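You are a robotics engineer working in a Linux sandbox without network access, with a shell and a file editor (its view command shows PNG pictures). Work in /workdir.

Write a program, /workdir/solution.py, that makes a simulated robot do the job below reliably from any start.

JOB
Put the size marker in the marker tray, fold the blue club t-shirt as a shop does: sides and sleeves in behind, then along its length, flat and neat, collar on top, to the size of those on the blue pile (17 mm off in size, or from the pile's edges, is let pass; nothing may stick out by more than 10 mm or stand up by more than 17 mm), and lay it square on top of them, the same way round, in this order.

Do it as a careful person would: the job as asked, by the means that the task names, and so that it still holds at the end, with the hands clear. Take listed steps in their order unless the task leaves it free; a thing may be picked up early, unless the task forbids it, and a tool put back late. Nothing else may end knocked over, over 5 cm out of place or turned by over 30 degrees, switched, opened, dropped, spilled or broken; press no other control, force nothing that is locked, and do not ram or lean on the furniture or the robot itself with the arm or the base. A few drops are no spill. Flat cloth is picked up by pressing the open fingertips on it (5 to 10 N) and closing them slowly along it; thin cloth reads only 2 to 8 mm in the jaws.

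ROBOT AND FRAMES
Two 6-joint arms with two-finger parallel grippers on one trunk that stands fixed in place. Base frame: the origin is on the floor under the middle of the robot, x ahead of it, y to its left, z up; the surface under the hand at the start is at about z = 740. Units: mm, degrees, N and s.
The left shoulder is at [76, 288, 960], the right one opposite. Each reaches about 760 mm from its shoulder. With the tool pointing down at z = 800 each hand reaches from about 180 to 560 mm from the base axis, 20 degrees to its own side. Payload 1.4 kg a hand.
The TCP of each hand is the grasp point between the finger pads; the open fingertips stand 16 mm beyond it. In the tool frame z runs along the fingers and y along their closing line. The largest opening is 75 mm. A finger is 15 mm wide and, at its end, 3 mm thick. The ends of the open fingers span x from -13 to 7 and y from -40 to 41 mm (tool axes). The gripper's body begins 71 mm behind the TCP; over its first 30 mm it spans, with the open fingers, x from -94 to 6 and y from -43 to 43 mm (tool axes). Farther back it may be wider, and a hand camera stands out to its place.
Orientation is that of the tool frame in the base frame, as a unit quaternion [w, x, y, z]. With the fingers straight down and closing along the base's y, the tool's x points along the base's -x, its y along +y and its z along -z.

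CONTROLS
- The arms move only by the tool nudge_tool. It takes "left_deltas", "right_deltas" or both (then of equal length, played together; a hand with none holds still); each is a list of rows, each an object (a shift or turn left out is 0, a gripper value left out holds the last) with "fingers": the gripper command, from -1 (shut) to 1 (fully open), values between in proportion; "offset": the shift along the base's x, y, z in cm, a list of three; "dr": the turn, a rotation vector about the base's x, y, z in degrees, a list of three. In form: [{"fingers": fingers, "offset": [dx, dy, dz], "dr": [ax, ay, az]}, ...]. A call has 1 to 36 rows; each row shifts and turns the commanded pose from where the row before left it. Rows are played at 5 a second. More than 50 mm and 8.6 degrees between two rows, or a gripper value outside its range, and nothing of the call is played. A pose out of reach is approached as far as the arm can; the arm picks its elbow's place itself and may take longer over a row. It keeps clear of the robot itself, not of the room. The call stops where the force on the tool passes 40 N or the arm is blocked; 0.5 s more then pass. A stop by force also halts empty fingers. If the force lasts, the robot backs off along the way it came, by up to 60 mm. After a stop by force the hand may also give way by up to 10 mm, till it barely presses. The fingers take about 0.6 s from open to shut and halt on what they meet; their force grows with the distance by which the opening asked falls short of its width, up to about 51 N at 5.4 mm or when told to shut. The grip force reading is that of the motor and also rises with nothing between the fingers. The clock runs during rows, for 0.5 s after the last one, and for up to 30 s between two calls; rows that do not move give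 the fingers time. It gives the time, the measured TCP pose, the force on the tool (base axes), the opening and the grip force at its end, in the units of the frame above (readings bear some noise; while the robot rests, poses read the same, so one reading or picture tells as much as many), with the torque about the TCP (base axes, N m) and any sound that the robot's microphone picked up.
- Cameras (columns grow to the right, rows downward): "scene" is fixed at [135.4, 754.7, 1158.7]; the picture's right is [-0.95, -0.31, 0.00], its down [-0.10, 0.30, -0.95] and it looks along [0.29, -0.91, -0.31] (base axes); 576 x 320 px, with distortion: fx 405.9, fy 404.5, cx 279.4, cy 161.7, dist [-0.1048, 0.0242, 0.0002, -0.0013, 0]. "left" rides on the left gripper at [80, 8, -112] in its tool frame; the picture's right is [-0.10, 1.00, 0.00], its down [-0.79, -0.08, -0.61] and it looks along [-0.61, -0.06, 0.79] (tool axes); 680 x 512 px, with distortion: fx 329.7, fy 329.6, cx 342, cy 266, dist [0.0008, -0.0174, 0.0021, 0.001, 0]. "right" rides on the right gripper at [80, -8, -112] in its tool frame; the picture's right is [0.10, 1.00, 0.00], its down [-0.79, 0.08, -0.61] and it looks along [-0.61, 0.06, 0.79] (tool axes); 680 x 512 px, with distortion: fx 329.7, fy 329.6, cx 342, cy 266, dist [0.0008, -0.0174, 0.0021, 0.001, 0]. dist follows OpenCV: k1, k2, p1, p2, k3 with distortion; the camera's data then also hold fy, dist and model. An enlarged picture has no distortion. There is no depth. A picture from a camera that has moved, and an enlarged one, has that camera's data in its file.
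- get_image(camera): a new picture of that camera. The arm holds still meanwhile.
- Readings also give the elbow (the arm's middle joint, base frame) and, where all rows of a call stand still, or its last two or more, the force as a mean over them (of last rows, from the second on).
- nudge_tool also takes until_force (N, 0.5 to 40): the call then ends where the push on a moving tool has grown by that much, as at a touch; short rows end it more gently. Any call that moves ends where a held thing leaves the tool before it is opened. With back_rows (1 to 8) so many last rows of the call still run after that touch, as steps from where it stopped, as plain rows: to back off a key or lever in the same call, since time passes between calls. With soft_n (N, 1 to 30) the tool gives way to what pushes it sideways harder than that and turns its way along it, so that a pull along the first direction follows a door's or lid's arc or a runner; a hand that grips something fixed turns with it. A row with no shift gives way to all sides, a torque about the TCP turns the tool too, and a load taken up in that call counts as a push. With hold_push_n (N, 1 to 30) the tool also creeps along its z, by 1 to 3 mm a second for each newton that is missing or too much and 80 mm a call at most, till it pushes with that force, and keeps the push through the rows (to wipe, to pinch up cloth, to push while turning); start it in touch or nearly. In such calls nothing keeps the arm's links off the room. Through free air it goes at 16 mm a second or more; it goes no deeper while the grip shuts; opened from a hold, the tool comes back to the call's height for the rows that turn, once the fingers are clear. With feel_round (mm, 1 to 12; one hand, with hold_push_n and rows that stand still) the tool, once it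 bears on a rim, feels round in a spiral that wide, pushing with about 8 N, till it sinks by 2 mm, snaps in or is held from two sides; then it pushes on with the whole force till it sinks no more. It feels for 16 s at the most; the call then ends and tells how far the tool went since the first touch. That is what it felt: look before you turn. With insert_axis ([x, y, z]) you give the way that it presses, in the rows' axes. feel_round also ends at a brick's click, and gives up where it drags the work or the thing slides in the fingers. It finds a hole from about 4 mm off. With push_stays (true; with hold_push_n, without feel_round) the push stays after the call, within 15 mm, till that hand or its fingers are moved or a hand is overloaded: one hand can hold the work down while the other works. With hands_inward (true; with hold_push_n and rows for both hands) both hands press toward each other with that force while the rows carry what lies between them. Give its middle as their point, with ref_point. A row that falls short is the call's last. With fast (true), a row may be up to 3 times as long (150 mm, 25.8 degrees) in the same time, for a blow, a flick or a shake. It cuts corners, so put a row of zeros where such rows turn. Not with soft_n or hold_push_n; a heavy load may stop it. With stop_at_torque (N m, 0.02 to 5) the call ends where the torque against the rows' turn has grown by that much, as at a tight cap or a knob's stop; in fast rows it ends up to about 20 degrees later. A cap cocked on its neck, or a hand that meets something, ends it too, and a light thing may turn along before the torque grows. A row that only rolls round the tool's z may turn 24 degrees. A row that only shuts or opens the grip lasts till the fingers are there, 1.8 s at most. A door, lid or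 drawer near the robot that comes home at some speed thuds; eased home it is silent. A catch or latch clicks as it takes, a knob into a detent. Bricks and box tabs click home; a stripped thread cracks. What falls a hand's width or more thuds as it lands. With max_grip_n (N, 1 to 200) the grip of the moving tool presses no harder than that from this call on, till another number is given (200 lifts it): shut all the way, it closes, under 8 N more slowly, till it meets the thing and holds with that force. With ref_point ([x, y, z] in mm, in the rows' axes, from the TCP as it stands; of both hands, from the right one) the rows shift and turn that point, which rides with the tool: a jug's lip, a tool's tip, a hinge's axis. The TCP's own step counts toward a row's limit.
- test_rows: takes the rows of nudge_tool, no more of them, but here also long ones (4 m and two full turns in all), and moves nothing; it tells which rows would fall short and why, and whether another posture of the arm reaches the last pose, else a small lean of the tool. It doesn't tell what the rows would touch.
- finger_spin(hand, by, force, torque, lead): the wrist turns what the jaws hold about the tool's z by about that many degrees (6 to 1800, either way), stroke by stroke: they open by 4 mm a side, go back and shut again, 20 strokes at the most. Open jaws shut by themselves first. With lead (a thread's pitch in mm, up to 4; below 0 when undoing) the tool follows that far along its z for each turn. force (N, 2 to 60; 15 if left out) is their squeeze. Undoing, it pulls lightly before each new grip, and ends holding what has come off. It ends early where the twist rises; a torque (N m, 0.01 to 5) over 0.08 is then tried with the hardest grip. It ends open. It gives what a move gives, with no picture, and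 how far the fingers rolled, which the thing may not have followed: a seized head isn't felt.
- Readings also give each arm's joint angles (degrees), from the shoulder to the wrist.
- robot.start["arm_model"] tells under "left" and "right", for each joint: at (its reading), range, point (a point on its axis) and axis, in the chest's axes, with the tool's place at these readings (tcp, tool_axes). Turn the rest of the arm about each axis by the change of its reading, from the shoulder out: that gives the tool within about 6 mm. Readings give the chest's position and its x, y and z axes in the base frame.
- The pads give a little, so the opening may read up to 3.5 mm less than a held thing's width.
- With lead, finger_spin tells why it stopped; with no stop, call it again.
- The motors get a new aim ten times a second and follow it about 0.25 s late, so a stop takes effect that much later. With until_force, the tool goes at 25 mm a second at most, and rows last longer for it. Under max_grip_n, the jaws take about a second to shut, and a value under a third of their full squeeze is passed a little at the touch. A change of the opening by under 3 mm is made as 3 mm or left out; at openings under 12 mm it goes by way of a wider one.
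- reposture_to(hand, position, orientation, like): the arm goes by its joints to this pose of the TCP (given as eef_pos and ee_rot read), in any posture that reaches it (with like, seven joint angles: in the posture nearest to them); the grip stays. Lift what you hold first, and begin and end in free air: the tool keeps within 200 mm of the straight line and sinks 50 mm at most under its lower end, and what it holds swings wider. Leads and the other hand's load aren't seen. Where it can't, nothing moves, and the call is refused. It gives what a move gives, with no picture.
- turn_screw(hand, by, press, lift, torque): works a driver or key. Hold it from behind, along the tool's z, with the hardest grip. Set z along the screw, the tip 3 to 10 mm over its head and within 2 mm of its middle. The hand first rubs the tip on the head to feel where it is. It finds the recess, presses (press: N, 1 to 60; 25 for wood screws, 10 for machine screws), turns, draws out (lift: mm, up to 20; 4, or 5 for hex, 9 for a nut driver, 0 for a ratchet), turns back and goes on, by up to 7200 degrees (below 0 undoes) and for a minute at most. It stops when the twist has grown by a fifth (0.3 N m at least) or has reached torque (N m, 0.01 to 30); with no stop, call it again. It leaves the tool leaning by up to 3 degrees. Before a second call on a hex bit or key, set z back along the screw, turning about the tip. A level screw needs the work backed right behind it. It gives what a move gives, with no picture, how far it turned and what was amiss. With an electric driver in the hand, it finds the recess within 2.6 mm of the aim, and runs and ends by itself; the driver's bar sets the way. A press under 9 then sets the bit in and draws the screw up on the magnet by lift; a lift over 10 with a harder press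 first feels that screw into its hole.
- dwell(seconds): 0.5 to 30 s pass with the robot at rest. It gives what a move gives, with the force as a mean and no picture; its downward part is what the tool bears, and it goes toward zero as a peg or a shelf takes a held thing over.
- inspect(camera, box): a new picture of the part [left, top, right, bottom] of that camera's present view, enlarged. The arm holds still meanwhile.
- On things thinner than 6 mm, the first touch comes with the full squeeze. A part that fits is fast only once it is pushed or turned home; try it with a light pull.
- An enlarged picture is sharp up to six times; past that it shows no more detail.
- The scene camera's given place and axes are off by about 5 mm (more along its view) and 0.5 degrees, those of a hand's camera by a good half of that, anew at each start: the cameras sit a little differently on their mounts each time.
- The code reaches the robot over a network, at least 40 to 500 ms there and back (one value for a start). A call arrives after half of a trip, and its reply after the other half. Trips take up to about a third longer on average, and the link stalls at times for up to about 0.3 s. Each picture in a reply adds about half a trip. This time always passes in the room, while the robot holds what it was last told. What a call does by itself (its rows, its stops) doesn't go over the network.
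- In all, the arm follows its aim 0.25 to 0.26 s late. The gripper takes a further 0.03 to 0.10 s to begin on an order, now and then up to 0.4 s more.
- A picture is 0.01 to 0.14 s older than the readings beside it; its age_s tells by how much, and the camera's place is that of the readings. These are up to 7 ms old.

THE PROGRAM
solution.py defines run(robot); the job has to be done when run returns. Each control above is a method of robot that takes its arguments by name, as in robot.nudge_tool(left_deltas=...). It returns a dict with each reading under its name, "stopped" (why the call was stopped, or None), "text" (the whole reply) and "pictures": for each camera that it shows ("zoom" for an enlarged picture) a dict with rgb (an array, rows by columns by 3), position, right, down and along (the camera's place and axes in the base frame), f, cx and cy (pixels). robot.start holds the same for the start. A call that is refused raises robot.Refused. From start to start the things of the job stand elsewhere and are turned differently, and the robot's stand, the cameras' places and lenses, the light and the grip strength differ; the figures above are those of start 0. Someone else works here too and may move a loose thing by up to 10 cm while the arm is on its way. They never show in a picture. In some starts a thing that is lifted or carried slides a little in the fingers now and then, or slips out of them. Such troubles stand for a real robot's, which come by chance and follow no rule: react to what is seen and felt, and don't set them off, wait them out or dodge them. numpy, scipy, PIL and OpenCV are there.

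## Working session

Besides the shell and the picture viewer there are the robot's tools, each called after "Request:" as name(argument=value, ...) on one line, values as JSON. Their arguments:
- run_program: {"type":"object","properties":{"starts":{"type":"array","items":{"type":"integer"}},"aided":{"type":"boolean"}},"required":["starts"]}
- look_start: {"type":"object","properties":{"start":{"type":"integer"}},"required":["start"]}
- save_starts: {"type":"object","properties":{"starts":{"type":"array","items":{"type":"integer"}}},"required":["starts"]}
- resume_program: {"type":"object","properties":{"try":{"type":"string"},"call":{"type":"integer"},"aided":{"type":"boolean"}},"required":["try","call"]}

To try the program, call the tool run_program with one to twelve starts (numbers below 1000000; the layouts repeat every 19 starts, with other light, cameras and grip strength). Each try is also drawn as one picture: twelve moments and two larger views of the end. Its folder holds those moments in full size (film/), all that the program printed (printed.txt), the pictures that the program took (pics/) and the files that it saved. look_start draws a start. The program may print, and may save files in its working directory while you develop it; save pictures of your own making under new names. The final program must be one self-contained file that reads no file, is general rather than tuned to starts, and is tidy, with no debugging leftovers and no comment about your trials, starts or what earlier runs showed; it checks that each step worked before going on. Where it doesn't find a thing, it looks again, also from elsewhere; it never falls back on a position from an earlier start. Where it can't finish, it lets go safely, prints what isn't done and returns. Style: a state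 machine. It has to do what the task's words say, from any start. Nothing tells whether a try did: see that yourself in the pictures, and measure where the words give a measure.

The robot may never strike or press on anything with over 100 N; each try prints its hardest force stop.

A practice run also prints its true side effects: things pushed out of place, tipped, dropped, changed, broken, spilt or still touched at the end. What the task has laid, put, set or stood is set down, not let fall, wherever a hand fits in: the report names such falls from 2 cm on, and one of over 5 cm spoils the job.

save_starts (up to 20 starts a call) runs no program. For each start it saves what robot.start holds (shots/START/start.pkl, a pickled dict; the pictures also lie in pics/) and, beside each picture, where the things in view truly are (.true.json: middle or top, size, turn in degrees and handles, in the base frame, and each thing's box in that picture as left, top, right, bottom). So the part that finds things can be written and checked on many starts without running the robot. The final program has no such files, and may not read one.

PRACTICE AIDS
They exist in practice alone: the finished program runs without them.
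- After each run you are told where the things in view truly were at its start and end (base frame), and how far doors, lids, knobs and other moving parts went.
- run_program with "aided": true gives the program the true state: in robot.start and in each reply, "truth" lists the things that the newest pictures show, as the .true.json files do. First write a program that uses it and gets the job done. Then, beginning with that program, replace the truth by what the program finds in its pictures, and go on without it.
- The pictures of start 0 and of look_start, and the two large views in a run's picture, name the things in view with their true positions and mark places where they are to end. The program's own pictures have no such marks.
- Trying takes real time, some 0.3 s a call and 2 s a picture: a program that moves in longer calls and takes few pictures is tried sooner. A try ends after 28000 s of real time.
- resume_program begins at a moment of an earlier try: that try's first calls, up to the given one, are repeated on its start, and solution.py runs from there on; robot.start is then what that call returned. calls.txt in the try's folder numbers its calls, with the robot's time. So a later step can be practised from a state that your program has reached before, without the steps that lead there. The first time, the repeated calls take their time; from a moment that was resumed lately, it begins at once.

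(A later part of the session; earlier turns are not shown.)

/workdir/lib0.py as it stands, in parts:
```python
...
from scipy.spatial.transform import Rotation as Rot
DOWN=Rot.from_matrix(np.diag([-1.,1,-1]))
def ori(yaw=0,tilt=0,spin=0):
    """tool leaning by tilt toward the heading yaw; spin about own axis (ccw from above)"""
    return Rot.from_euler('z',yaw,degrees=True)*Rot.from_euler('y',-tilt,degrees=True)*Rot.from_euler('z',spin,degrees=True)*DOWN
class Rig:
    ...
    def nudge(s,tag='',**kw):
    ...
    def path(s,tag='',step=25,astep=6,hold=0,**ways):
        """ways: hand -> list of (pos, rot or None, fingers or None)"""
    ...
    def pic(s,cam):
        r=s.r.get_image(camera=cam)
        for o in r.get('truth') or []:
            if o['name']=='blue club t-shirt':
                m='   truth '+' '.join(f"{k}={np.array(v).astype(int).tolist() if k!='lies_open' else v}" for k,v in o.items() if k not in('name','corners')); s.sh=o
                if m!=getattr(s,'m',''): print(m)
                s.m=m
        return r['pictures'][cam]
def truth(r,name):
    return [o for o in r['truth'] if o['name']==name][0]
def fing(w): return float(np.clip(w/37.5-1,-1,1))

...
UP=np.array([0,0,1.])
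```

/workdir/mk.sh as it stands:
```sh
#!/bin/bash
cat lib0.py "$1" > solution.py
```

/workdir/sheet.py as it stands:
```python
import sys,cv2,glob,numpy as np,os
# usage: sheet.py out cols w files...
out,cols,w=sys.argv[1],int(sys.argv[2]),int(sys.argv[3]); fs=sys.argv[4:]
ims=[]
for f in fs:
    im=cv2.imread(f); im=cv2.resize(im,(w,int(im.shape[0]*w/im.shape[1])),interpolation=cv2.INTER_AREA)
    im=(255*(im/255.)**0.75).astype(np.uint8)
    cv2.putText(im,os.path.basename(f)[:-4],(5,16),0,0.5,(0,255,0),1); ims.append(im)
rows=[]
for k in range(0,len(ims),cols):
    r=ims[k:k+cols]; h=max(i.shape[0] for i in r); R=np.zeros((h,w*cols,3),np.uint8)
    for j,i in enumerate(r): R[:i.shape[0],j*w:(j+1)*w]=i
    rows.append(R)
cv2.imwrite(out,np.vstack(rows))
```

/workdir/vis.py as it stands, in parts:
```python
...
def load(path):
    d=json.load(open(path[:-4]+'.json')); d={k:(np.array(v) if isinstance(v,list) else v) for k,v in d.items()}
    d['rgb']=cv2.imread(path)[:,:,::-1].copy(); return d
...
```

Request:
run_program(starts=[15,9], aided=true)

```text
start 15: the program ran to its end; ended at 19 s after 11 calls; force stops 0; side effects: cs tee is still touched; picture: runs/005_start15/film.png
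truly, at the start (base frame, mm): size marker middle [282.0, -316.0, 812.0], turned -88.0 degrees; tray top [555.0, -325.0, 744.0], turned -90.0 degrees; blue club t-shirt middle [506.0, 99.0, 742.0], its own corners (two of the hem, then the upper outer ends) [[246.0, 216.0, 742.0], [313.0, -110.0, 742.0], [669.0, -125.0, 743.0], [568.0, 369.0, 743.0]], the middle of its top edge [705.0, 140.0, 742.0], 100% lying open; folded club t-shirt middle [327.0, -315.0, 792.0], turned -88.0 degrees; folded club t-shirt middle [335.0, -307.0, 771.0], turned -86.0 degrees; folded club t-shirt middle [329.0, -316.0, 750.0], turned -89.0 degrees; marker tray middle [555.0, -325.0, 748.0], turned -90.0 degrees
truly, at the end (base frame, mm): size marker middle [282.0, -316.0, 812.0], turned -88.0 degrees; blue club t-shirt middle [502.0, 99.0, 754.0], its own corners (two of the hem, then the upper outer ends) [[286.0, 221.0, 810.0], [343.0, -97.0, 821.0], [663.0, -125.0, 742.0], [558.0, 369.0, 742.0]], the middle of its top edge [696.0, 140.0, 742.0], 98% lying open; folded club t-shirt middle [335.0, -307.0, 771.0], turned -86.0 degrees; folded club t-shirt middle [327.0, -315.0, 792.0], turned -88.0 degrees; folded club t-shirt middle [329.0, -316.0, 750.0], turned -89.0 degrees; marker tray middle [555.0, -325.0, 748.0], turned -90.0 degrees
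[above] t=3.4 rt=1.8 stop= | l [271.3, 202.4, 802.1] F[-0.4, -0.2, 1.4] w29.5 g0.1 | r [313.8, -90.0, 802.5] F[-0.5, -0.7, 0.7] w29.5 g0.0
[near] t=4.9 rt=1.5 stop= | l [271.3, 201.3, 767.4] F[-0.3, -0.3, 1.0] w29.5 g0.1 | r [317.0, -88.7, 768.1] F[-0.2, 0.4, 0.1] w29.5 g0.0
   truth centre=[506, 99, 742] top_z=748 own_corners=[[246, 216, 742], [313, -110, 742], [669, -125, 743], [568, 369, 743]] lies_open=1.0 neck=[705, 140, 742]
[pinch] t=13.7 rt=43.6 stop= | l [274.7, 200.7, 759.8] F[1.5, -0.9, 8.3] w3.0 g50.2 | r [321.5, -88.1, 757.2] F[0.6, 1.5, 8.9] w3.1 g22.5
   truth centre=[499, 99, 742] top_z=755 own_corners=[[260, 219, 741], [322, -104, 743], [663, -125, 742], [558, 369, 742]] lies_open=1.0 neck=[696, 140, 742]
[lift] t=16.9 rt=15.4 stop= | l [299.4, 205.8, 836.9] F[0.2, 0.4, -1.5] w3.0 g49.5 | r [344.2, -81.4, 836.5] F[-0.5, 1.6, -2.1] w3.0 g22.8
   truth centre=[502, 99, 754] top_z=830 own_corners=[[286, 221, 810], [343, -97, 821], [663, -125, 742], [558, 369, 742]] lies_open=0.98 neck=[696, 140, 742]
   truth centre=[502, 99, 754] top_z=831 own_corners=[[286, 221, 810], [343, -97, 821], [663, -125, 742], [558, 369, 742]] lies_open=0.98 neck=[696, 140, 742]

start 9: the program ran to its end; ended at 20 s after 11 calls; force stops 0; side effects: cs tee is still touched; picture: runs/005_start9/film.png
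truly, at the start (base frame, mm): size marker middle [297.0, -262.0, 812.0], turned -86.0 degrees; tray top [555.0, -325.0, 744.0], turned -90.0 degrees; blue club t-shirt middle [500.0, 104.0, 742.0], its own corners (two of the hem, then the upper outer ends) [[292.0, 299.0, 742.0], [249.0, -31.0, 742.0], [581.0, -161.0, 743.0], [647.0, 339.0, 743.0]], the middle of its top edge [701.0, 78.0, 742.0], 100% lying open; folded club t-shirt middle [342.0, -259.0, 792.0], turned -85.0 degrees; folded club t-shirt middle [349.0, -250.0, 771.0], turned -84.0 degrees; folded club t-shirt middle [344.0, -258.0, 750.0], turned -87.0 degrees; marker tray middle [555.0, -325.0, 748.0], turned -90.0 degrees
truly, at the end (base frame, mm): size marker middle [297.0, -262.0, 812.0], turned -86.0 degrees; tray top [555.0, -325.0, 744.0], turned -90.0 degrees; blue club t-shirt middle [495.0, 101.0, 748.0], its own corners (two of the hem, then the upper outer ends) [[281.0, 275.0, 742.0], [283.0, -35.0, 818.0], [576.0, -160.0, 741.0], [634.0, 339.0, 743.0]], the middle of its top edge [694.0, 79.0, 742.0], 100% lying open; folded club t-shirt middle [349.0, -250.0, 771.0], turned -84.0 degrees; folded club t-shirt middle [342.0, -259.0, 792.0], turned -85.0 degrees; folded club t-shirt middle [344.0, -258.0, 750.0], turned -87.0 degrees; marker tray middle [555.0, -325.0, 748.0], turned -90.0 degrees
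[above] t=3.2 rt=1.9 stop= | l [306.1, 276.8, 803.2] F[-0.8, -0.4, 0.7] w30.2 g0.2 | r [256.2, -12.5, 803.1] F[-2.6, -2.3, 1.1] w29.6 g0.1
[near] t=4.5 rt=1.2 stop= | l [312.8, 278.4, 766.8] F[0.7, 0.0, 1.3] w30.2 g0.0 | r [259.9, -11.7, 766.0] F[-0.1, 0.2, 1.2] w29.6 g0.0
   truth centre=[500, 104, 742] top_z=748 own_corners=[[292, 299, 742], [249, -31, 742], [581, -161, 743], [647, 339, 743]] lies_open=1.0 neck=[701, 78, 742]
[pinch] t=17.4 rt=66.1 stop= | l [314.5, 278.3, 757.2] F[-1.3, -1.1, 8.5] w0.0 g2.6 | r [266.8, -11.9, 759.5] F[0.9, 2.7, 8.5] w3.2 g51.6
   truth centre=[495, 105, 742] top_z=754 own_corners=[[309, 298, 741], [266, -33, 744], [576, -160, 742], [642, 340, 742]] lies_open=1.0 neck=[696, 78, 742]
[lift] t=19.5 rt=9.2 stop= | l [346.9, 271.8, 837.6] F[0.9, 0.4, -1.5] w0.0 g0.1 | r [287.5, -13.7, 833.9] F[0.8, 0.1, -1.7] w3.2 g51.7
   truth centre=[495, 101, 748] top_z=827 own_corners=[[281, 276, 742], [283, -35, 818], [576, -160, 741], [634, 339, 743]] lies_open=1.0 neck=[694, 79, 742]
   truth centre=[495, 101, 748] top_z=827 own_corners=[[281, 275, 742], [283, -35, 818], [576, -160, 741], [634, 339, 743]] lies_open=1.0 neck=[694, 79, 742]
```

```bash
cd /workdir; for r in $(ls -d runs/* | tail -2); do cat $r/printed.txt | cut -c1-220; done; python3 sheet.py tmp/a.png 4 480 $(for r in $(ls -d runs/* | tail -2); do ls $r/pics/*.png | tail -n 7; ls $r/film/* | tail -1; done)
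```

```text
[above] t=3.4 rt=1.8 stop= | l [271.3, 202.4, 802.1] F[-0.4, -0.2, 1.4] w29.5 g0.1 | r [313.8, -90.0, 802.5] F[-0.5, -0.7, 0.7] w29.5 g0.0
[near] t=4.9 rt=1.5 stop= | l [271.3, 201.3, 767.4] F[-0.3, -0.3, 1.0] w29.5 g0.1 | r [317.0, -88.7, 768.1] F[-0.2, 0.4, 0.1] w29.5 g0.0
   truth centre=[506, 99, 742] top_z=748 own_corners=[[246, 216, 742], [313, -110, 742], [669, -125, 743], [568, 369, 743]] lies_open=1.0 neck=[705, 140, 742]
[pinch] t=13.7 rt=43.6 stop= | l [274.7, 200.7, 759.8] F[1.5, -0.9, 8.3] w3.0 g50.2 | r [321.5, -88.1, 757.2] F[0.6, 1.5, 8.9] w3.1 g22.5
   truth centre=[499, 99, 742] top_z=755 own_corners=[[260, 219, 741], [322, -104, 743], [663, -125, 742], [558, 369, 742]] lies_open=1.0 neck=[696, 140, 742]
[lift] t=16.9 rt=15.4 stop= | l [299.4, 205.8, 836.9] F[0.2, 0.4, -1.5] w3.0 g49.5 | r [344.2, -81.4, 836.5] F[-0.5, 1.6, -2.1] w3.0 g22.8
   truth centre=[502, 99, 754] top_z=830 own_corners=[[286, 221, 810], [343, -97, 821], [663, -125, 742], [558, 369, 742]] lies_open=0.98 neck=[696, 140, 742]
   truth centre=[502, 99, 754] top_z=831 own_corners=[[286, 221, 810], [343, -97, 821], [663, -125, 742], [558, 369, 742]] lies_open=0.98 neck=[696, 140, 742]
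[above] t=3.2 rt=1.9 stop= | l [306.1, 276.8, 803.2] F[-0.8, -0.4, 0.7] w30.2 g0.2 | r [256.2, -12.5, 803.1] F[-2.6, -2.3, 1.1] w29.6 g0.1
[near] t=4.5 rt=1.2 stop= | l [312.8, 278.4, 766.8] F[0.7, 0.0, 1.3] w30.2 g0.0 | r [259.9, -11.7, 766.0] F[-0.1, 0.2, 1.2] w29.6 g0.0
   truth centre=[500, 104, 742] top_z=748 own_corners=[[292, 299, 742], [249, -31, 742], [581, -161, 743], [647, 339, 743]] lies_open=1.0 neck=[701, 78, 742]
[pinch] t=17.4 rt=66.1 stop= | l [314.5, 278.3, 757.2] F[-1.3, -1.1, 8.5] w0.0 g2.6 | r [266.8, -11.9, 759.5] F[0.9, 2.7, 8.5] w3.2 g51.6
   truth centre=[495, 105, 742] top_z=754 own_corners=[[309, 298, 741], [266, -33, 744], [576, -160, 742], [642, 340, 742]] lies_open=1.0 neck=[696, 78, 742]
[lift] t=19.5 rt=9.2 stop= | l [346.9, 271.8, 837.6] F[0.9, 0.4, -1.5] w0.0 g0.1 | r [287.5, -13.7, 833.9] F[0.8, 0.1, -1.7] w3.2 g51.7
   truth centre=[495, 101, 748] top_z=827 own_corners=[[281, 276, 742], [283, -35, 818], [576, -160, 741], [634, 339, 743]] lies_open=1.0 neck=[694, 79, 742]
   truth centre=[495, 101, 748] top_z=827 own_corners=[[281, 275, 742], [283, -35, 818], [576, -160, 741], [634, 339, 743]] lies_open=1.0 neck=[694, 79, 742]
```

View /workdir/tmp/a.png

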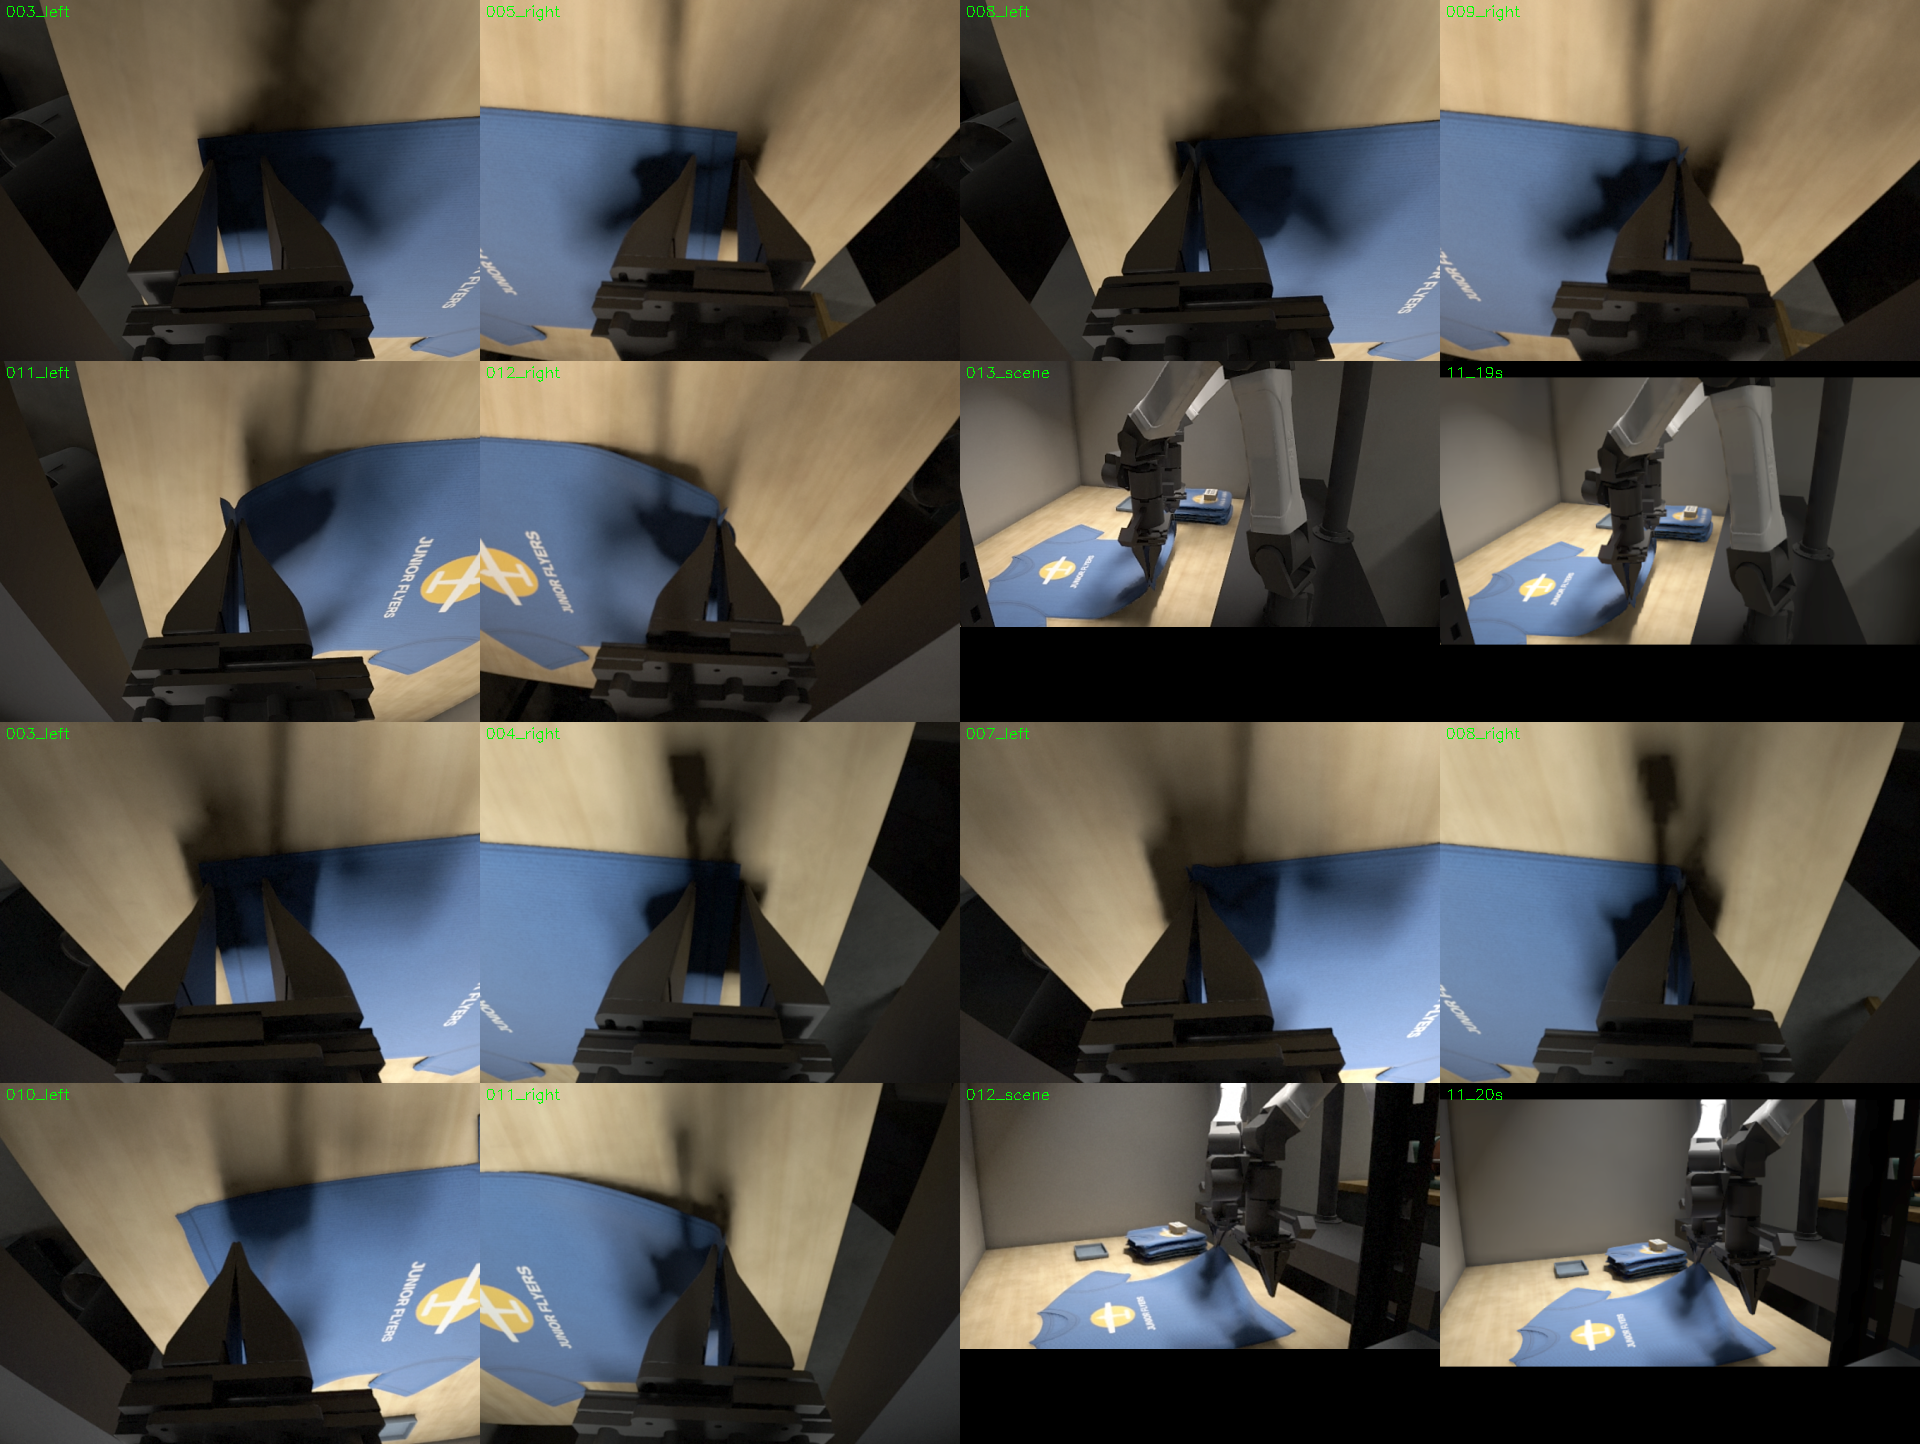

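```bash
cd /workdir
python3 - <<'EOF'
s=open('lib0.py').read()
s=s.replace("DOWN=Rot","_log=open('log.txt','a')\ndef print(*a):\n    _log.write(' '.join(str(x) for x in a)+'\\n'); _log.flush()\nDOWN=Rot",1)
s+='''
BASE={'left':np.array([60.,300,960]),'right':np.array([60.,-300,960])}
LIM=np.array([[-88,118],[2,175],[-88,88],[2,178],[-118,118]])
def ik(h,p,R):
    """joint angles 1..6 (deg) and margin to limits"""
    M=R.as_matrix(); xt,yt,zt=M.T
    W=np.asarray(p)-166.3*zt-44*xt-BASE[h]
    phi=np.arctan2(W[1],W[0]); e=np.array([np.cos(phi),np.sin(phi),0]); n=np.cross(UP,e)
    pitch=np.arctan2(-zt[2],zt@e); l=np.cos(pitch)*e-np.sin(pitch)*UP
    q5=np.degrees(np.arcsin(np.clip(zt@n,-1,1)))
    J=W-74*l; r,z=J@e-20,J[2]; d=np.hypot(r,z); L1,L2=264,252.24
    c=(L1*L1+L2*L2-d*d)/(2*L1*L2)
    if abs(c)>1: return None,-(d-L1-L2)-20
    inner=np.degrees(np.arccos(c)); a=np.degrees(np.arccos((L1*L1+d*d-L2*L2)/(2*L1*d)))
    q2=np.degrees(np.arctan2(r,z))-a; q3=inner-13.76
    q4=np.degrees(pitch)-q2+q3-90
    k=np.cross(n,l)
    q6=np.degrees(np.arctan2(np.cross(k,xt)@zt,k@xt))
    q=np.array([q2,q3,q4,90+q5,q6])
    m=np.minimum(q-LIM[:,0],LIM[:,1]-q); m[1]=min(m[1],160-q3)
    return np.r_[np.degrees(phi),q],m.min()
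def lean(h,p,spin,t,head=None):
    if head is None: d=np.asarray(p)-BASE[h]; head=np.degrees(np.arctan2(d[1],d[0]))
    return ori(head,t,spin-head)
def auto(h,p,spin,t0=0,head=None,margin=8):
    best=None
    for t in np.arange(t0,91,1.5):
        R=lean(h,p,spin,t,head); q,m=ik(h,p,R)
        if m>=margin: return R
        if best is None or m>best[0]: best=(m,R,t)
    print('   tight',h,np.round(p),round(best[0],1),best[2])
    return best[1]
def dirs(yaw):
    a=np.radians(yaw); return np.array([np.cos(a),np.sin(a),0]),np.array([-np.sin(a),np.cos(a),0])
'''
open('lib0.py','w').write(s)
EOF
cd tmp && python3 -c "
exec(open('../lib0.py').read())
import builtins,pickle
for i in [0,8]:
  s=pickle.load(open(f'../shots/{i}/start.pkl','rb'))
  for h in ['left','right']:
    q=s[h+'_ee_rot']; builtins.print(np.round(ik(h,s[h+'_eef_pos'],Rot.from_quat([q[1],q[2],q[3],q[0]]))[0],1),s[h+'_joint angles'])
"
cd .. ; cat > e4.py <<'EOF'
def run(robot):
    g=Rig(robot)
    def way(c,yaw,f=None,t0=0,half=146):
        u,v=dirs(yaw); c=np.array(c,float); l,r=c+half*v,c-half*v
        return (l,auto('left',l,yaw-90,t0),f),(r,auto('right',r,yaw+90,t0),f)
    def go(tag,ws,**kw): g.path(tag,left=[w[0] for w in ws],right=[w[1] for w in ws],**kw)
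    go('up',[way((340,75,950),10),way((340,100,1080),0),way((300,125,1215),-10),way((250,140,1215),-14)],step=25)
    g.pic('scene')
    u,v=dirs(-14); C=np.array([205,150,758.])
    go('lay',[way(C+u*s+UP*z,-14) for s,z in [(70,430),(140,350),(220,260),(300,170)]],step=20)
    g.pic('scene')
    go('lay',[way(C+u*s+UP*z,-14) for s,z in [(380,80),(440,20),(450,6)]],step=20)
    g.pic('scene');g.pic('left');g.pic('right')
    go('open',[way(C+u*450+UP*6,-14,fing(25))]*2+[way(C+u*480+UP*10,-14,fing(25)),way(C+u*480+UP*60,-14,fing(25))],step=15)
    g.pic('scene');g.pic('left');g.pic('right')
    go('away',[way(C+u*400+UP*150,-14),way((300,50,950),0,1,half=200)],step=45,astep=8)
    g.pic('scene');g.pic('left');g.pic('right')
EOF
./mk.sh e4.py; cat runs/005_start15/calls.txt | tail -4; cat > show.sh <<'EOF'
#!/bin/bash
# show.sh nruns npics cols width
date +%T; fs=""
for r in $(ls -d runs/* | tail -$1); do echo "== $r"; cut -c1-200 $(find $r -name log.txt); grep -A12 Traceback $r/printed.txt; fs="$fs $(ls $r/pics/*.png | tail -n $2)"; done
python3 sheet.py tmp/a.png ${3:-4} ${4:-440} $fs
EOF
chmod +x show.sh
```

```text
[-36.4  25.3 100.4  74.6  89.5 -35.7] [36.4, 25.3, 0.0, 79.7, 74.5, 89.4, 35.7]
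[23.5  3.2 86.  82.4 90.5 23.1] [23.5, 3.2, 0.0, 94.1, 82.4, 89.5, 23.1]
[-54.4  37.7 119.6  81.4  90.1 -53.8] [54.4, 37.7, 0.0, 60.3, 81.5, 90.2, 53.8]
[ -6.6 -12.5  73.   85.4  90.5  -7.2] [-6.5, -12.7, 0.0, 107.0, 85.4, 89.6, -7.2]
8 16.9 s nudge_tool
9 17.3 s get_image
10 17.8 s get_image
11 18.4 s get_image
```

Request:
resume_program(try="005_start15", call=8, aided=true)

```text
start 15: the program ran to its end; ended at 43 s after 16 calls; force stops 0; side effects: none; picture: runs/006_start15/film.png
truly, at the start (base frame, mm): size marker middle [282.0, -316.0, 812.0], turned -88.0 degrees; tray top [555.0, -325.0, 744.0], turned -90.0 degrees; blue club t-shirt middle [506.0, 99.0, 742.0], its own corners (two of the hem, then the upper outer ends) [[246.0, 216.0, 742.0], [313.0, -110.0, 742.0], [669.0, -125.0, 743.0], [568.0, 369.0, 743.0]], the middle of its top edge [705.0, 140.0, 742.0], 100% lying open; folded club t-shirt middle [327.0, -315.0, 792.0], turned -88.0 degrees; folded club t-shirt middle [335.0, -307.0, 771.0], turned -86.0 degrees; folded club t-shirt middle [329.0, -316.0, 750.0], turned -89.0 degrees; marker tray middle [555.0, -325.0, 748.0], turned -90.0 degrees
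truly, at the end (base frame, mm): size marker middle [282.0, -316.0, 812.0], turned -88.0 degrees; tray top [555.0, -325.0, 744.0], turned -90.0 degrees; blue club t-shirt middle [490.0, 93.0, 745.0], its own corners (two of the hem, then the upper outer ends) [[697.0, 201.0, 751.0], [633.0, -108.0, 766.0], [305.0, -86.0, 743.0], [407.0, 278.0, 766.0]], the middle of its top edge [300.0, 157.0, 744.0], 88% lying open; folded club t-shirt middle [327.0, -315.0, 792.0], turned -88.0 degrees; folded club t-shirt middle [335.0, -307.0, 771.0], turned -86.0 degrees; folded club t-shirt middle [329.0, -316.0, 750.0], turned -89.0 degrees; marker tray middle [555.0, -325.0, 748.0], turned -90.0 degrees
```

```bash
cd /workdir && ./show.sh 1 11
```

```text
23:35:08
== runs/006_start15
[up] t=22.2 rt=43.2 stop= | l [282.6, 280.5, 1214.8] F[0.4, 0.0, 1.3] w3.0 g49.6 | r [214.6, -4.9, 1214.9] F[-0.1, 0.9, -1.7] w2.9 g21.5
   truth centre=[259, 146, 990] top_z=1216 own_corners=[[294, 296, 1183], [208, -5, 1193], [178, -10, 848], [285, 320, 860]] lies_open=0.13 neck=[251, 158, 789]
[lay] t=28.1 rt=36.6 stop= | l [536.6, 219.5, 932.1] F[-4.8, 0.9, -1.4] w2.9 g50.1 | r [461.1, -59.8, 931.5] F[-4.5, -3.9, -1.8] w2.9 g21.3
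   truth centre=[434, 98, 782] top_z=923 own_corners=[[530, 239, 903], [451, -70, 915], [288, -74, 743], [376, 285, 752]] lies_open=0.53 neck=[277, 148, 751]
[lay] t=32.2 rt=30.3 stop= | l [673.5, 182.2, 767.3] F[-5.6, 1.4, 4.2] w2.9 g49.6 | r [602.1, -101.7, 765.9] F[-4.3, -2.4, 1.9] w2.9 g21.3
   truth centre=[469, 90, 746] top_z=772 own_corners=[[672, 204, 742], [598, -111, 749], [289, -74, 743], [380, 280, 758]] lies_open=0.83 neck=[280, 149, 750]
   truth centre=[469, 90, 746] top_z=772 own_corners=[[672, 204, 742], [598, -111, 748], [289, -74, 743], [380, 280, 758]] lies_open=0.83 neck=[280, 149, 750]
   truth centre=[469, 90, 746] top_z=772 own_corners=[[672, 204, 742], [598, -111, 748], [289, -74, 743], [380, 279, 758]] lies_open=0.83 neck=[280, 149, 750]
[open] t=36.6 rt=15.1 stop= | l [708.1, 176.9, 811.1] F[5.1, -1.1, -1.4] w25.0 g0.1 | r [639.9, -107.4, 811.9] F[2.2, 1.0, -0.8] w24.8 g0.0
   truth centre=[490, 93, 745] top_z=767 own_corners=[[697, 201, 751], [633, -108, 766], [305, -86, 743], [407, 278, 766]] lies_open=0.88 neck=[300, 157, 744]
[away] t=41.5 rt=3.8 stop= | l [299.1, 252.5, 952.8] F[2.5, -0.2, -0.1] w74.6 g0.1 | r [303.4, -151.9, 952.3] F[1.4, 1.8, 0.7] w75.0 g0.1
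```

View /workdir/tmp/a.png

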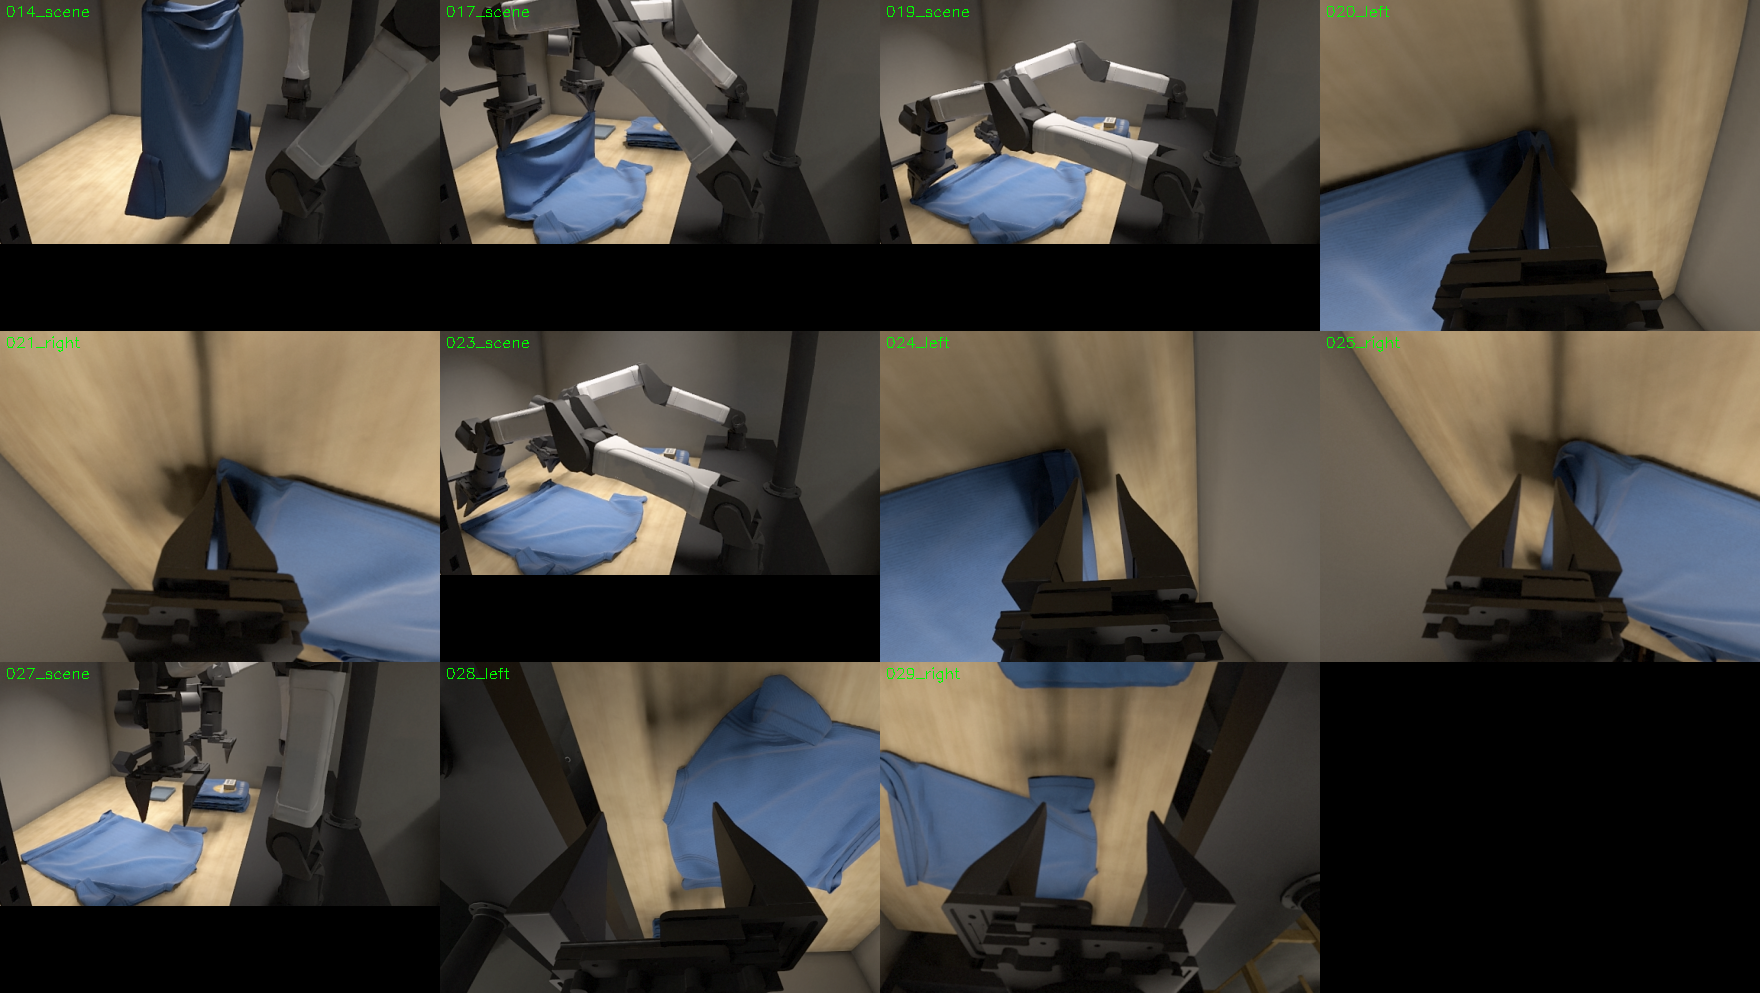

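```bash
cd /workdir
cat >> lib0.py <<'EOF'
def shirt_frame(sh):
    c=np.array(sh['own_corners']); v=(c[0]-c[1]); v[2]=0; v/=np.linalg.norm(v); u=np.array([v[1],-v[0],0])
    o=(c[0]+c[1])/2; o[2]=758
    return o,u,v,np.degrees(np.arctan2(u[1],u[0]))
def tipshift(R):
    """TCP minus the contact point of the lower fingertip corner"""
    M=R.as_matrix(); c=[M@np.array([x,0,16.]) for x in(-9,5)]
    lo=min(c,key=lambda a:a[2]); mid=(c[0]+c[1])/2
    return -np.array([mid[0],mid[1],lo[2]])-16*UP
def level(h,p,spin,head,t0=0,margin=8):
    """pose with fingertip at p (758 = on the table), leaning toward head"""
    for t in np.arange(t0,50,1.5):
        R=lean(h,p,spin,t,head); q=p+tipshift(R)
        if min(ik(h,q,R)[1],ik(h,q+25*UP,R)[1])>=margin: break
    print('   level',h,np.round(p),'tilt',t)
    return q,R
def tip(h,p,spin,f=None,t0=0):
    R=auto(h,p,spin,t0); R=auto(h,p+tipshift(R),spin,t0)
    return (p+tipshift(R),R,f)
EOF
cat > e5.py <<'EOF'
def run(robot):
    g=Rig(robot)
    o,u,v,yaw=shirt_frame(truth(robot.start,'blue club t-shirt'))
    w=36
    SL,SH=418,8
    pl,Rl=level('left',o+SL*u+95*v,yaw,yaw); pr,Rr=level('right',o+SH*u+95*v,yaw+90,yaw+90,t0=15)
    g.path('above',step=40,astep=8,left=[(pl+80*UP-40*u,Rl,fing(w))],right=[(pr+60*UP,Rr,fing(30))])
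    g.path('near',step=15,left=[(pl+8*UP,Rl)],right=[(pr+8*UP,Rr)])
    g.pic('left');g.pic('right')
    rows=lambda w:[{'fingers':fing(w)}]*3+[{'fingers':fing(x)} for x in np.linspace(w,0,4)[1:]]
    g.nudge('pinch',left_deltas=rows(w),right_deltas=rows(30),hold_push_n=7)
    g.pic('left');g.pic('right')
    span=SL-SH-6
    def way(c,yw,f=None,tr=30):
        a,b=dirs(yw); c=np.array(c,float)
        return tip('left',c+a*span/2,yw,f),tip('right',c-a*span/2,yw+90,f,t0=tr)
    def go(tag,ws,**kw): g.path(tag,left=[w[0] for w in ws],right=[w[1] for w in ws],**kw)
    c0=o+(SL+SH)/2*u+95*v
    X=440; Y=-10
    go('up',[way(c0+60*UP-20*v,yaw),way(c0+200*UP-60*v-20*u,yaw),way((X,170,1060),0),way((X,230,1130),0)],step=20)
    g.pic('scene');g.pic('left');g.pic('right')
    go('lay',[way((X,Y+s,758+z),0) for s,z in [(235,340),(200,270),(150,190),(100,120)]],step=20)
    g.pic('scene')
    go('lay',[way((X,Y+s,758+z),0) for s,z in [(50,60),(10,15),(0,5)]],step=15)
    g.pic('scene');g.pic('left');g.pic('right')
    go('open',[way((X,Y,763),0,fing(25))]*2+[way((X,Y-15,775),0),way((X,Y-20,820),0)],step=12)
    g.pic('scene')
    g.path('away',left=[((480,100,900),ori(0,20),1),((330,150,980),ori(0,5),1)],right=[((230,-60,900),ori(0,0,60),1),((330,-120,980),ori(0,5),1)],step=45,astep=8)
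    g.pic('scene');g.pic('left');g.pic('right')
EOF
./mk.sh e5.py
```

```text
(no output)
```

Request:
run_program(starts=[15,17], aided=true)

```text
start 15: the program ran to its end; ended at 44 s after 23 calls; force stops 0; side effects: none; picture: runs/007_start15/film.png
truly, at the start (base frame, mm): size marker middle [282.0, -316.0, 812.0], turned -88.0 degrees; tray top [555.0, -325.0, 744.0], turned -90.0 degrees; blue club t-shirt middle [506.0, 99.0, 742.0], its own corners (two of the hem, then the upper outer ends) [[246.0, 216.0, 742.0], [313.0, -110.0, 742.0], [669.0, -125.0, 743.0], [568.0, 369.0, 743.0]], the middle of its top edge [705.0, 140.0, 742.0], 100% lying open; folded club t-shirt middle [327.0, -315.0, 792.0], turned -88.0 degrees; folded club t-shirt middle [335.0, -307.0, 771.0], turned -86.0 degrees; folded club t-shirt middle [329.0, -316.0, 750.0], turned -89.0 degrees; marker tray middle [555.0, -325.0, 748.0], turned -90.0 degrees
truly, at the end (base frame, mm): size marker middle [282.0, -316.0, 812.0], turned -88.0 degrees; tray top [555.0, -325.0, 744.0], turned -90.0 degrees; blue club t-shirt middle [464.0, 59.0, 748.0], its own corners (two of the hem, then the upper outer ends) [[237.0, 42.0, 759.0], [233.0, 120.0, 742.0], [569.0, 65.0, 741.0], [585.0, 123.0, 750.0]], the middle of its top edge [660.0, 35.0, 742.0], 53% lying open; folded club t-shirt middle [327.0, -315.0, 792.0], turned -88.0 degrees; folded club t-shirt middle [335.0, -307.0, 771.0], turned -86.0 degrees; folded club t-shirt middle [329.0, -316.0, 750.0], turned -89.0 degrees; marker tray middle [555.0, -325.0, 748.0], turned -90.0 degrees

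start 17: the program ran to its end; ended at 31 s after 23 calls; force stops 2, the hardest at 40 N; side effects: none; picture: runs/007_start17/film.png
truly, at the start (base frame, mm): size marker middle [289.0, -290.0, 812.0], turned -82.0 degrees; tray top [555.0, -325.0, 744.0], turned -90.0 degrees; blue club t-shirt middle [470.0, 109.0, 742.0], its own corners (two of the hem, then the upper outer ends) [[211.0, 228.0, 742.0], [274.0, -98.0, 742.0], [631.0, -117.0, 743.0], [534.0, 378.0, 743.0]], the middle of its top edge [669.0, 148.0, 742.0], 100% lying open; folded club t-shirt middle [334.0, -285.0, 792.0], turned -82.0 degrees; folded club t-shirt middle [340.0, -274.0, 771.0], turned -81.0 degrees; folded club t-shirt middle [336.0, -282.0, 750.0], turned -84.0 degrees; marker tray middle [555.0, -325.0, 748.0], turned -90.0 degrees
truly, at the end (base frame, mm): size marker middle [289.0, -290.0, 812.0], turned -82.0 degrees; tray top [555.0, -325.0, 744.0], turned -90.0 degrees; blue club t-shirt middle [487.0, 96.0, 742.0], its own corners (two of the hem, then the upper outer ends) [[233.0, 224.0, 742.0], [288.0, -104.0, 742.0], [638.0, -133.0, 742.0], [563.0, 362.0, 742.0]], the middle of its top edge [683.0, 124.0, 742.0], 100% lying open; folded club t-shirt middle [334.0, -285.0, 792.0], turned -82.0 degrees; folded club t-shirt middle [340.0, -274.0, 771.0], turned -81.0 degrees; folded club t-shirt middle [336.0, -282.0, 750.0], turned -84.0 degrees; marker tray middle [555.0, -325.0, 748.0], turned -90.0 degrees
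```

```bash
cd /workdir && ./show.sh 2 15 5 380
```

```text
23:43:10
== runs/007_start15
   level left [670. 230. 758.] tilt 30.0
   level right [268. 148. 758.] tilt 15.0
[above] t=3.7 rt=3.0 stop= | l [619.9, 219.8, 838.1] F[-5.9, 1.1, 0.3] w36.0 g0.1 | r [270.0, 142.5, 819.3] F[-2.1, -4.4, -0.3] w29.5 g0.0
[near] t=6.0 rt=3.5 stop= | l [662.7, 226.0, 767.3] F[-6.9, 0.7, 0.5] w36.0 g0.1 | r [269.5, 140.6, 767.6] F[-0.9, -1.0, 0.2] w29.5 g0.0
   truth centre=[506, 99, 742] top_z=748 own_corners=[[246, 216, 742], [313, -110, 742], [669, -125, 743], [568, 369, 743]] lies_open=1.0 neck=[705, 140, 742]
[pinch] t=19.2 rt=73.2 stop= | l [673.3, 230.2, 762.2] F[2.5, 0.4, 9.1] w3.6 g13.2 | r [273.5, 141.7, 760.2] F[0.1, -4.7, 8.7] w2.9 g19.6
     ! the right forearm leant on something, up to 20 N
   truth centre=[513, 110, 743] top_z=755 own_corners=[[254, 202, 742], [327, -104, 742], [683, -99, 742], [577, 363, 742]] lies_open=1.0 neck=[705, 166, 742]
[up] t=24.9 rt=25.7 stop=stopped in row 19 (left hand): the arm was blocked (arm near the other | l [626.9, 170.4, 1006.1] F[1.5, 0.6, 1.1] w3.4 g11.6 | r [244.2, 136.5, 1015.9] F[1.1, 5.2, 0.7] w2.9 
     ! left hand out of reach, approached as far as the arm can: row 18 (row 18: the arm would meet the other arm; short by 8.0 mm and 1.0 degrees)
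     ! the right forearm leant on something, up to 10 N
     ! stops so far: 1
   truth centre=[453, 149, 874] top_z=1011 own_corners=[[230, 185, 967], [217, 126, 762], [558, 39, 741], [581, 191, 835]] lies_open=0.26 neck=[651, 160, 904]
   truth centre=[453, 147, 874] top_z=1011 own_corners=[[230, 185, 967], [218, 117, 762], [558, 39, 741], [580, 182, 834]] lies_open=0.27 neck=[651, 159, 904]
   truth centre=[453, 148, 874] top_z=1011 own_corners=[[230, 184, 967], [217, 126, 762], [558, 39, 741], [580, 182, 834]] lies_open=0.26 neck=[650, 159, 904]
[lay] t=27.9 rt=12.5 stop= | l [626.1, 186.6, 1032.2] F[5.5, -0.7, 1.9] w3.4 g12.7 | r [245.6, 153.9, 1035.3] F[0.3, 1.4, 0.9] w2.9 g20.0
     ! right hand out of reach, approached as far as the arm can: row 2 (row 2: the arm would meet the other arm; short by 17.0 mm and 2.0 degrees)
     ! stops so far: 1
   truth centre=[457, 163, 893] top_z=1030 own_corners=[[233, 199, 987], [223, 135, 779], [570, 68, 741], [585, 191, 858]] lies_open=0.25 neck=[652, 171, 930]
[lay] t=34.2 rt=44.4 stop= | l [631.3, 0.4, 768.9] F[-0.3, 0.6, 2.1] w3.4 g11.7 | r [232.4, -17.4, 762.4] F[0.1, 0.0, 3.6] w2.9 g19.7
     ! stops so far: 1
   truth centre=[455, 61, 749] top_z=773 own_corners=[[224, 48, 759], [226, 123, 742], [564, 65, 741], [578, 122, 751]] lies_open=0.51 neck=[654, 34, 741]
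   truth centre=[456, 61, 749] top_z=772 own_corners=[[224, 48, 759], [226, 123, 742], [564, 65, 741], [578, 122, 751]] lies_open=0.51 neck=[655, 34, 741]
[open] t=38.4 rt=20.6 stop= | l [636.0, -27.3, 812.5] F[0.6, 0.5, -1.0] w25.4 g0.1 | r [235.1, -36.0, 818.1] F[0.6, 0.6, -1.5] w24.8 g0.0
     ! stops so far: 1
   truth centre=[464, 59, 748] top_z=772 own_corners=[[237, 42, 759], [233, 120, 742], [569, 65, 741], [585, 123, 750]] lies_open=0.53 neck=[660, 35, 742]
[away] t=42.6 rt=4.5 stop= | l [332.8, 148.7, 983.3] F[2.8, -0.9, 0.2] w75.0 g0.0 | r [331.8, -122.0, 980.7] F[-1.9, -1.5, -0.6] w75.0 g0.1
     ! stops so far: 1
== runs/007_start17
   level left [635. 238. 758.] tilt 21.0
   level right [232. 160. 758.] tilt 15.0
[above] t=3.6 rt=4.0 stop= | l [589.2, 228.3, 837.9] F[2.4, -0.1, 0.1] w35.9 g0.1 | r [235.0, 156.0, 820.4] F[-0.5, -2.5, 0.5] w30.0 g0.1
[near] t=5.6 rt=4.1 stop= | l [642.7, 232.1, 796.0] F[-2.6, 0.2, 29.5] w35.9 g0.0 | r [231.1, 149.5, 767.5] F[-0.2, 0.3, 1.3] w30.0 g0.0
   truth centre=[470, 109, 742] top_z=748 own_corners=[[211, 228, 742], [275, -98, 742], [631, -117, 743], [534, 378, 743]] lies_open=1.0 neck=[669, 148, 742]
[pinch] t=8.3 rt=11.8 stop=stopped in row 4 (left hand): the force on the tool passed its limit a | l [629.3, 233.9, 774.9] F[-4.7, 0.1, -0.9] w23.8 g0.1 | r [232.9, 152.2, 765.0] F[-0.5, 0.2, 5.8] w1
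     ! the left upper arm leant on something, up to 7 N
     ! stops so far: 1, the hardest at 40 N
   truth centre=[470, 114, 742] top_z=750 own_corners=[[209, 229, 742], [277, -96, 742], [632, -108, 742], [533, 379, 742]] lies_open=1.0 neck=[668, 157, 742]
[up] t=13.7 rt=11.1 stop= | l [632.5, 171.5, 1045.8] F[-1.9, 0.0, -0.8] w23.8 g0.1 | r [233.1, 145.8, 1036.9] F[-1.7, -4.8, -1.6] w20.3 g0.0
     ! left hand out of reach, approached as far as the arm can: row 18 (row 18: the arm would meet the other arm; short by 6.0 mm and 1.0 degrees)
     ! right hand out of reach, approached as far as the arm can: row 18 (row 18: the arm would meet the other arm; short by 11.0 mm and 1.0 degrees)
     ! stops so far: 1, the hardest at 40 N
   truth centre=[469, 113, 742] top_z=749 own_corners=[[207, 224, 742], [277, -96, 742], [633, -108, 742], [527, 381, 742]] lies_open=1.0 neck=[667, 157, 742]
[lay] t=15.9 rt=1.3 stop= | l [631.8, 181.8, 1051.0] F[2.9, 0.2, 0.5] w23.8 g0.2 | r [233.2, 145.7, 1037.8] F[-2.2, -5.4, -3.2] w20.3 g0.1
     ! right hand out of reach, approached as far as the arm can: row 1 (row 1: the arm would meet the other arm; short by 17.0 mm and 3.0 degrees)
     ! stops so far: 1, the hardest at 40 N
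[lay] t=22.4 rt=9.0 stop=stopped in row 25 (right hand): the force on the tool passed its limit | l [640.6, -0.7, 780.9] F[-6.1, 2.4, 2.3] w23.8 g0.0 | r [229.3, -20.1, 762.7] F[-1.5, -1.2, 1.1] w20.3
     ! stops so far: 2, the hardest at 40 N
   truth centre=[487, 100, 742] top_z=748 own_corners=[[230, 222, 742], [289, -104, 742], [642, -127, 741], [553, 368, 742]] lies_open=1.0 neck=[685, 136, 742]
[open] t=26.1 rt=13.5 stop= | l [624.0, -19.7, 808.2] F[5.0, -1.5, -0.7] w23.8 g0.0 | r [233.1, -36.4, 819.9] F[-0.6, 0.5, -1.2] w25.0 g0.1
     ! stops so far: 2, the hardest at 40 N
   truth centre=[487, 96, 742] top_z=747 own_corners=[[233, 224, 742], [288, -104, 742], [638, -133, 742], [563, 362, 742]] lies_open=1.0 neck=[683, 124, 742]
[away] t=30.1 rt=2.9 stop= | l [333.9, 148.0, 980.6] F[2.1, -1.8, 0.3] w74.5 g0.1 | r [333.8, -122.2, 978.9] F[-2.5, -2.3, -1.7] w74.9 g0.0
     ! stops so far: 2, the hardest at 40 N
```

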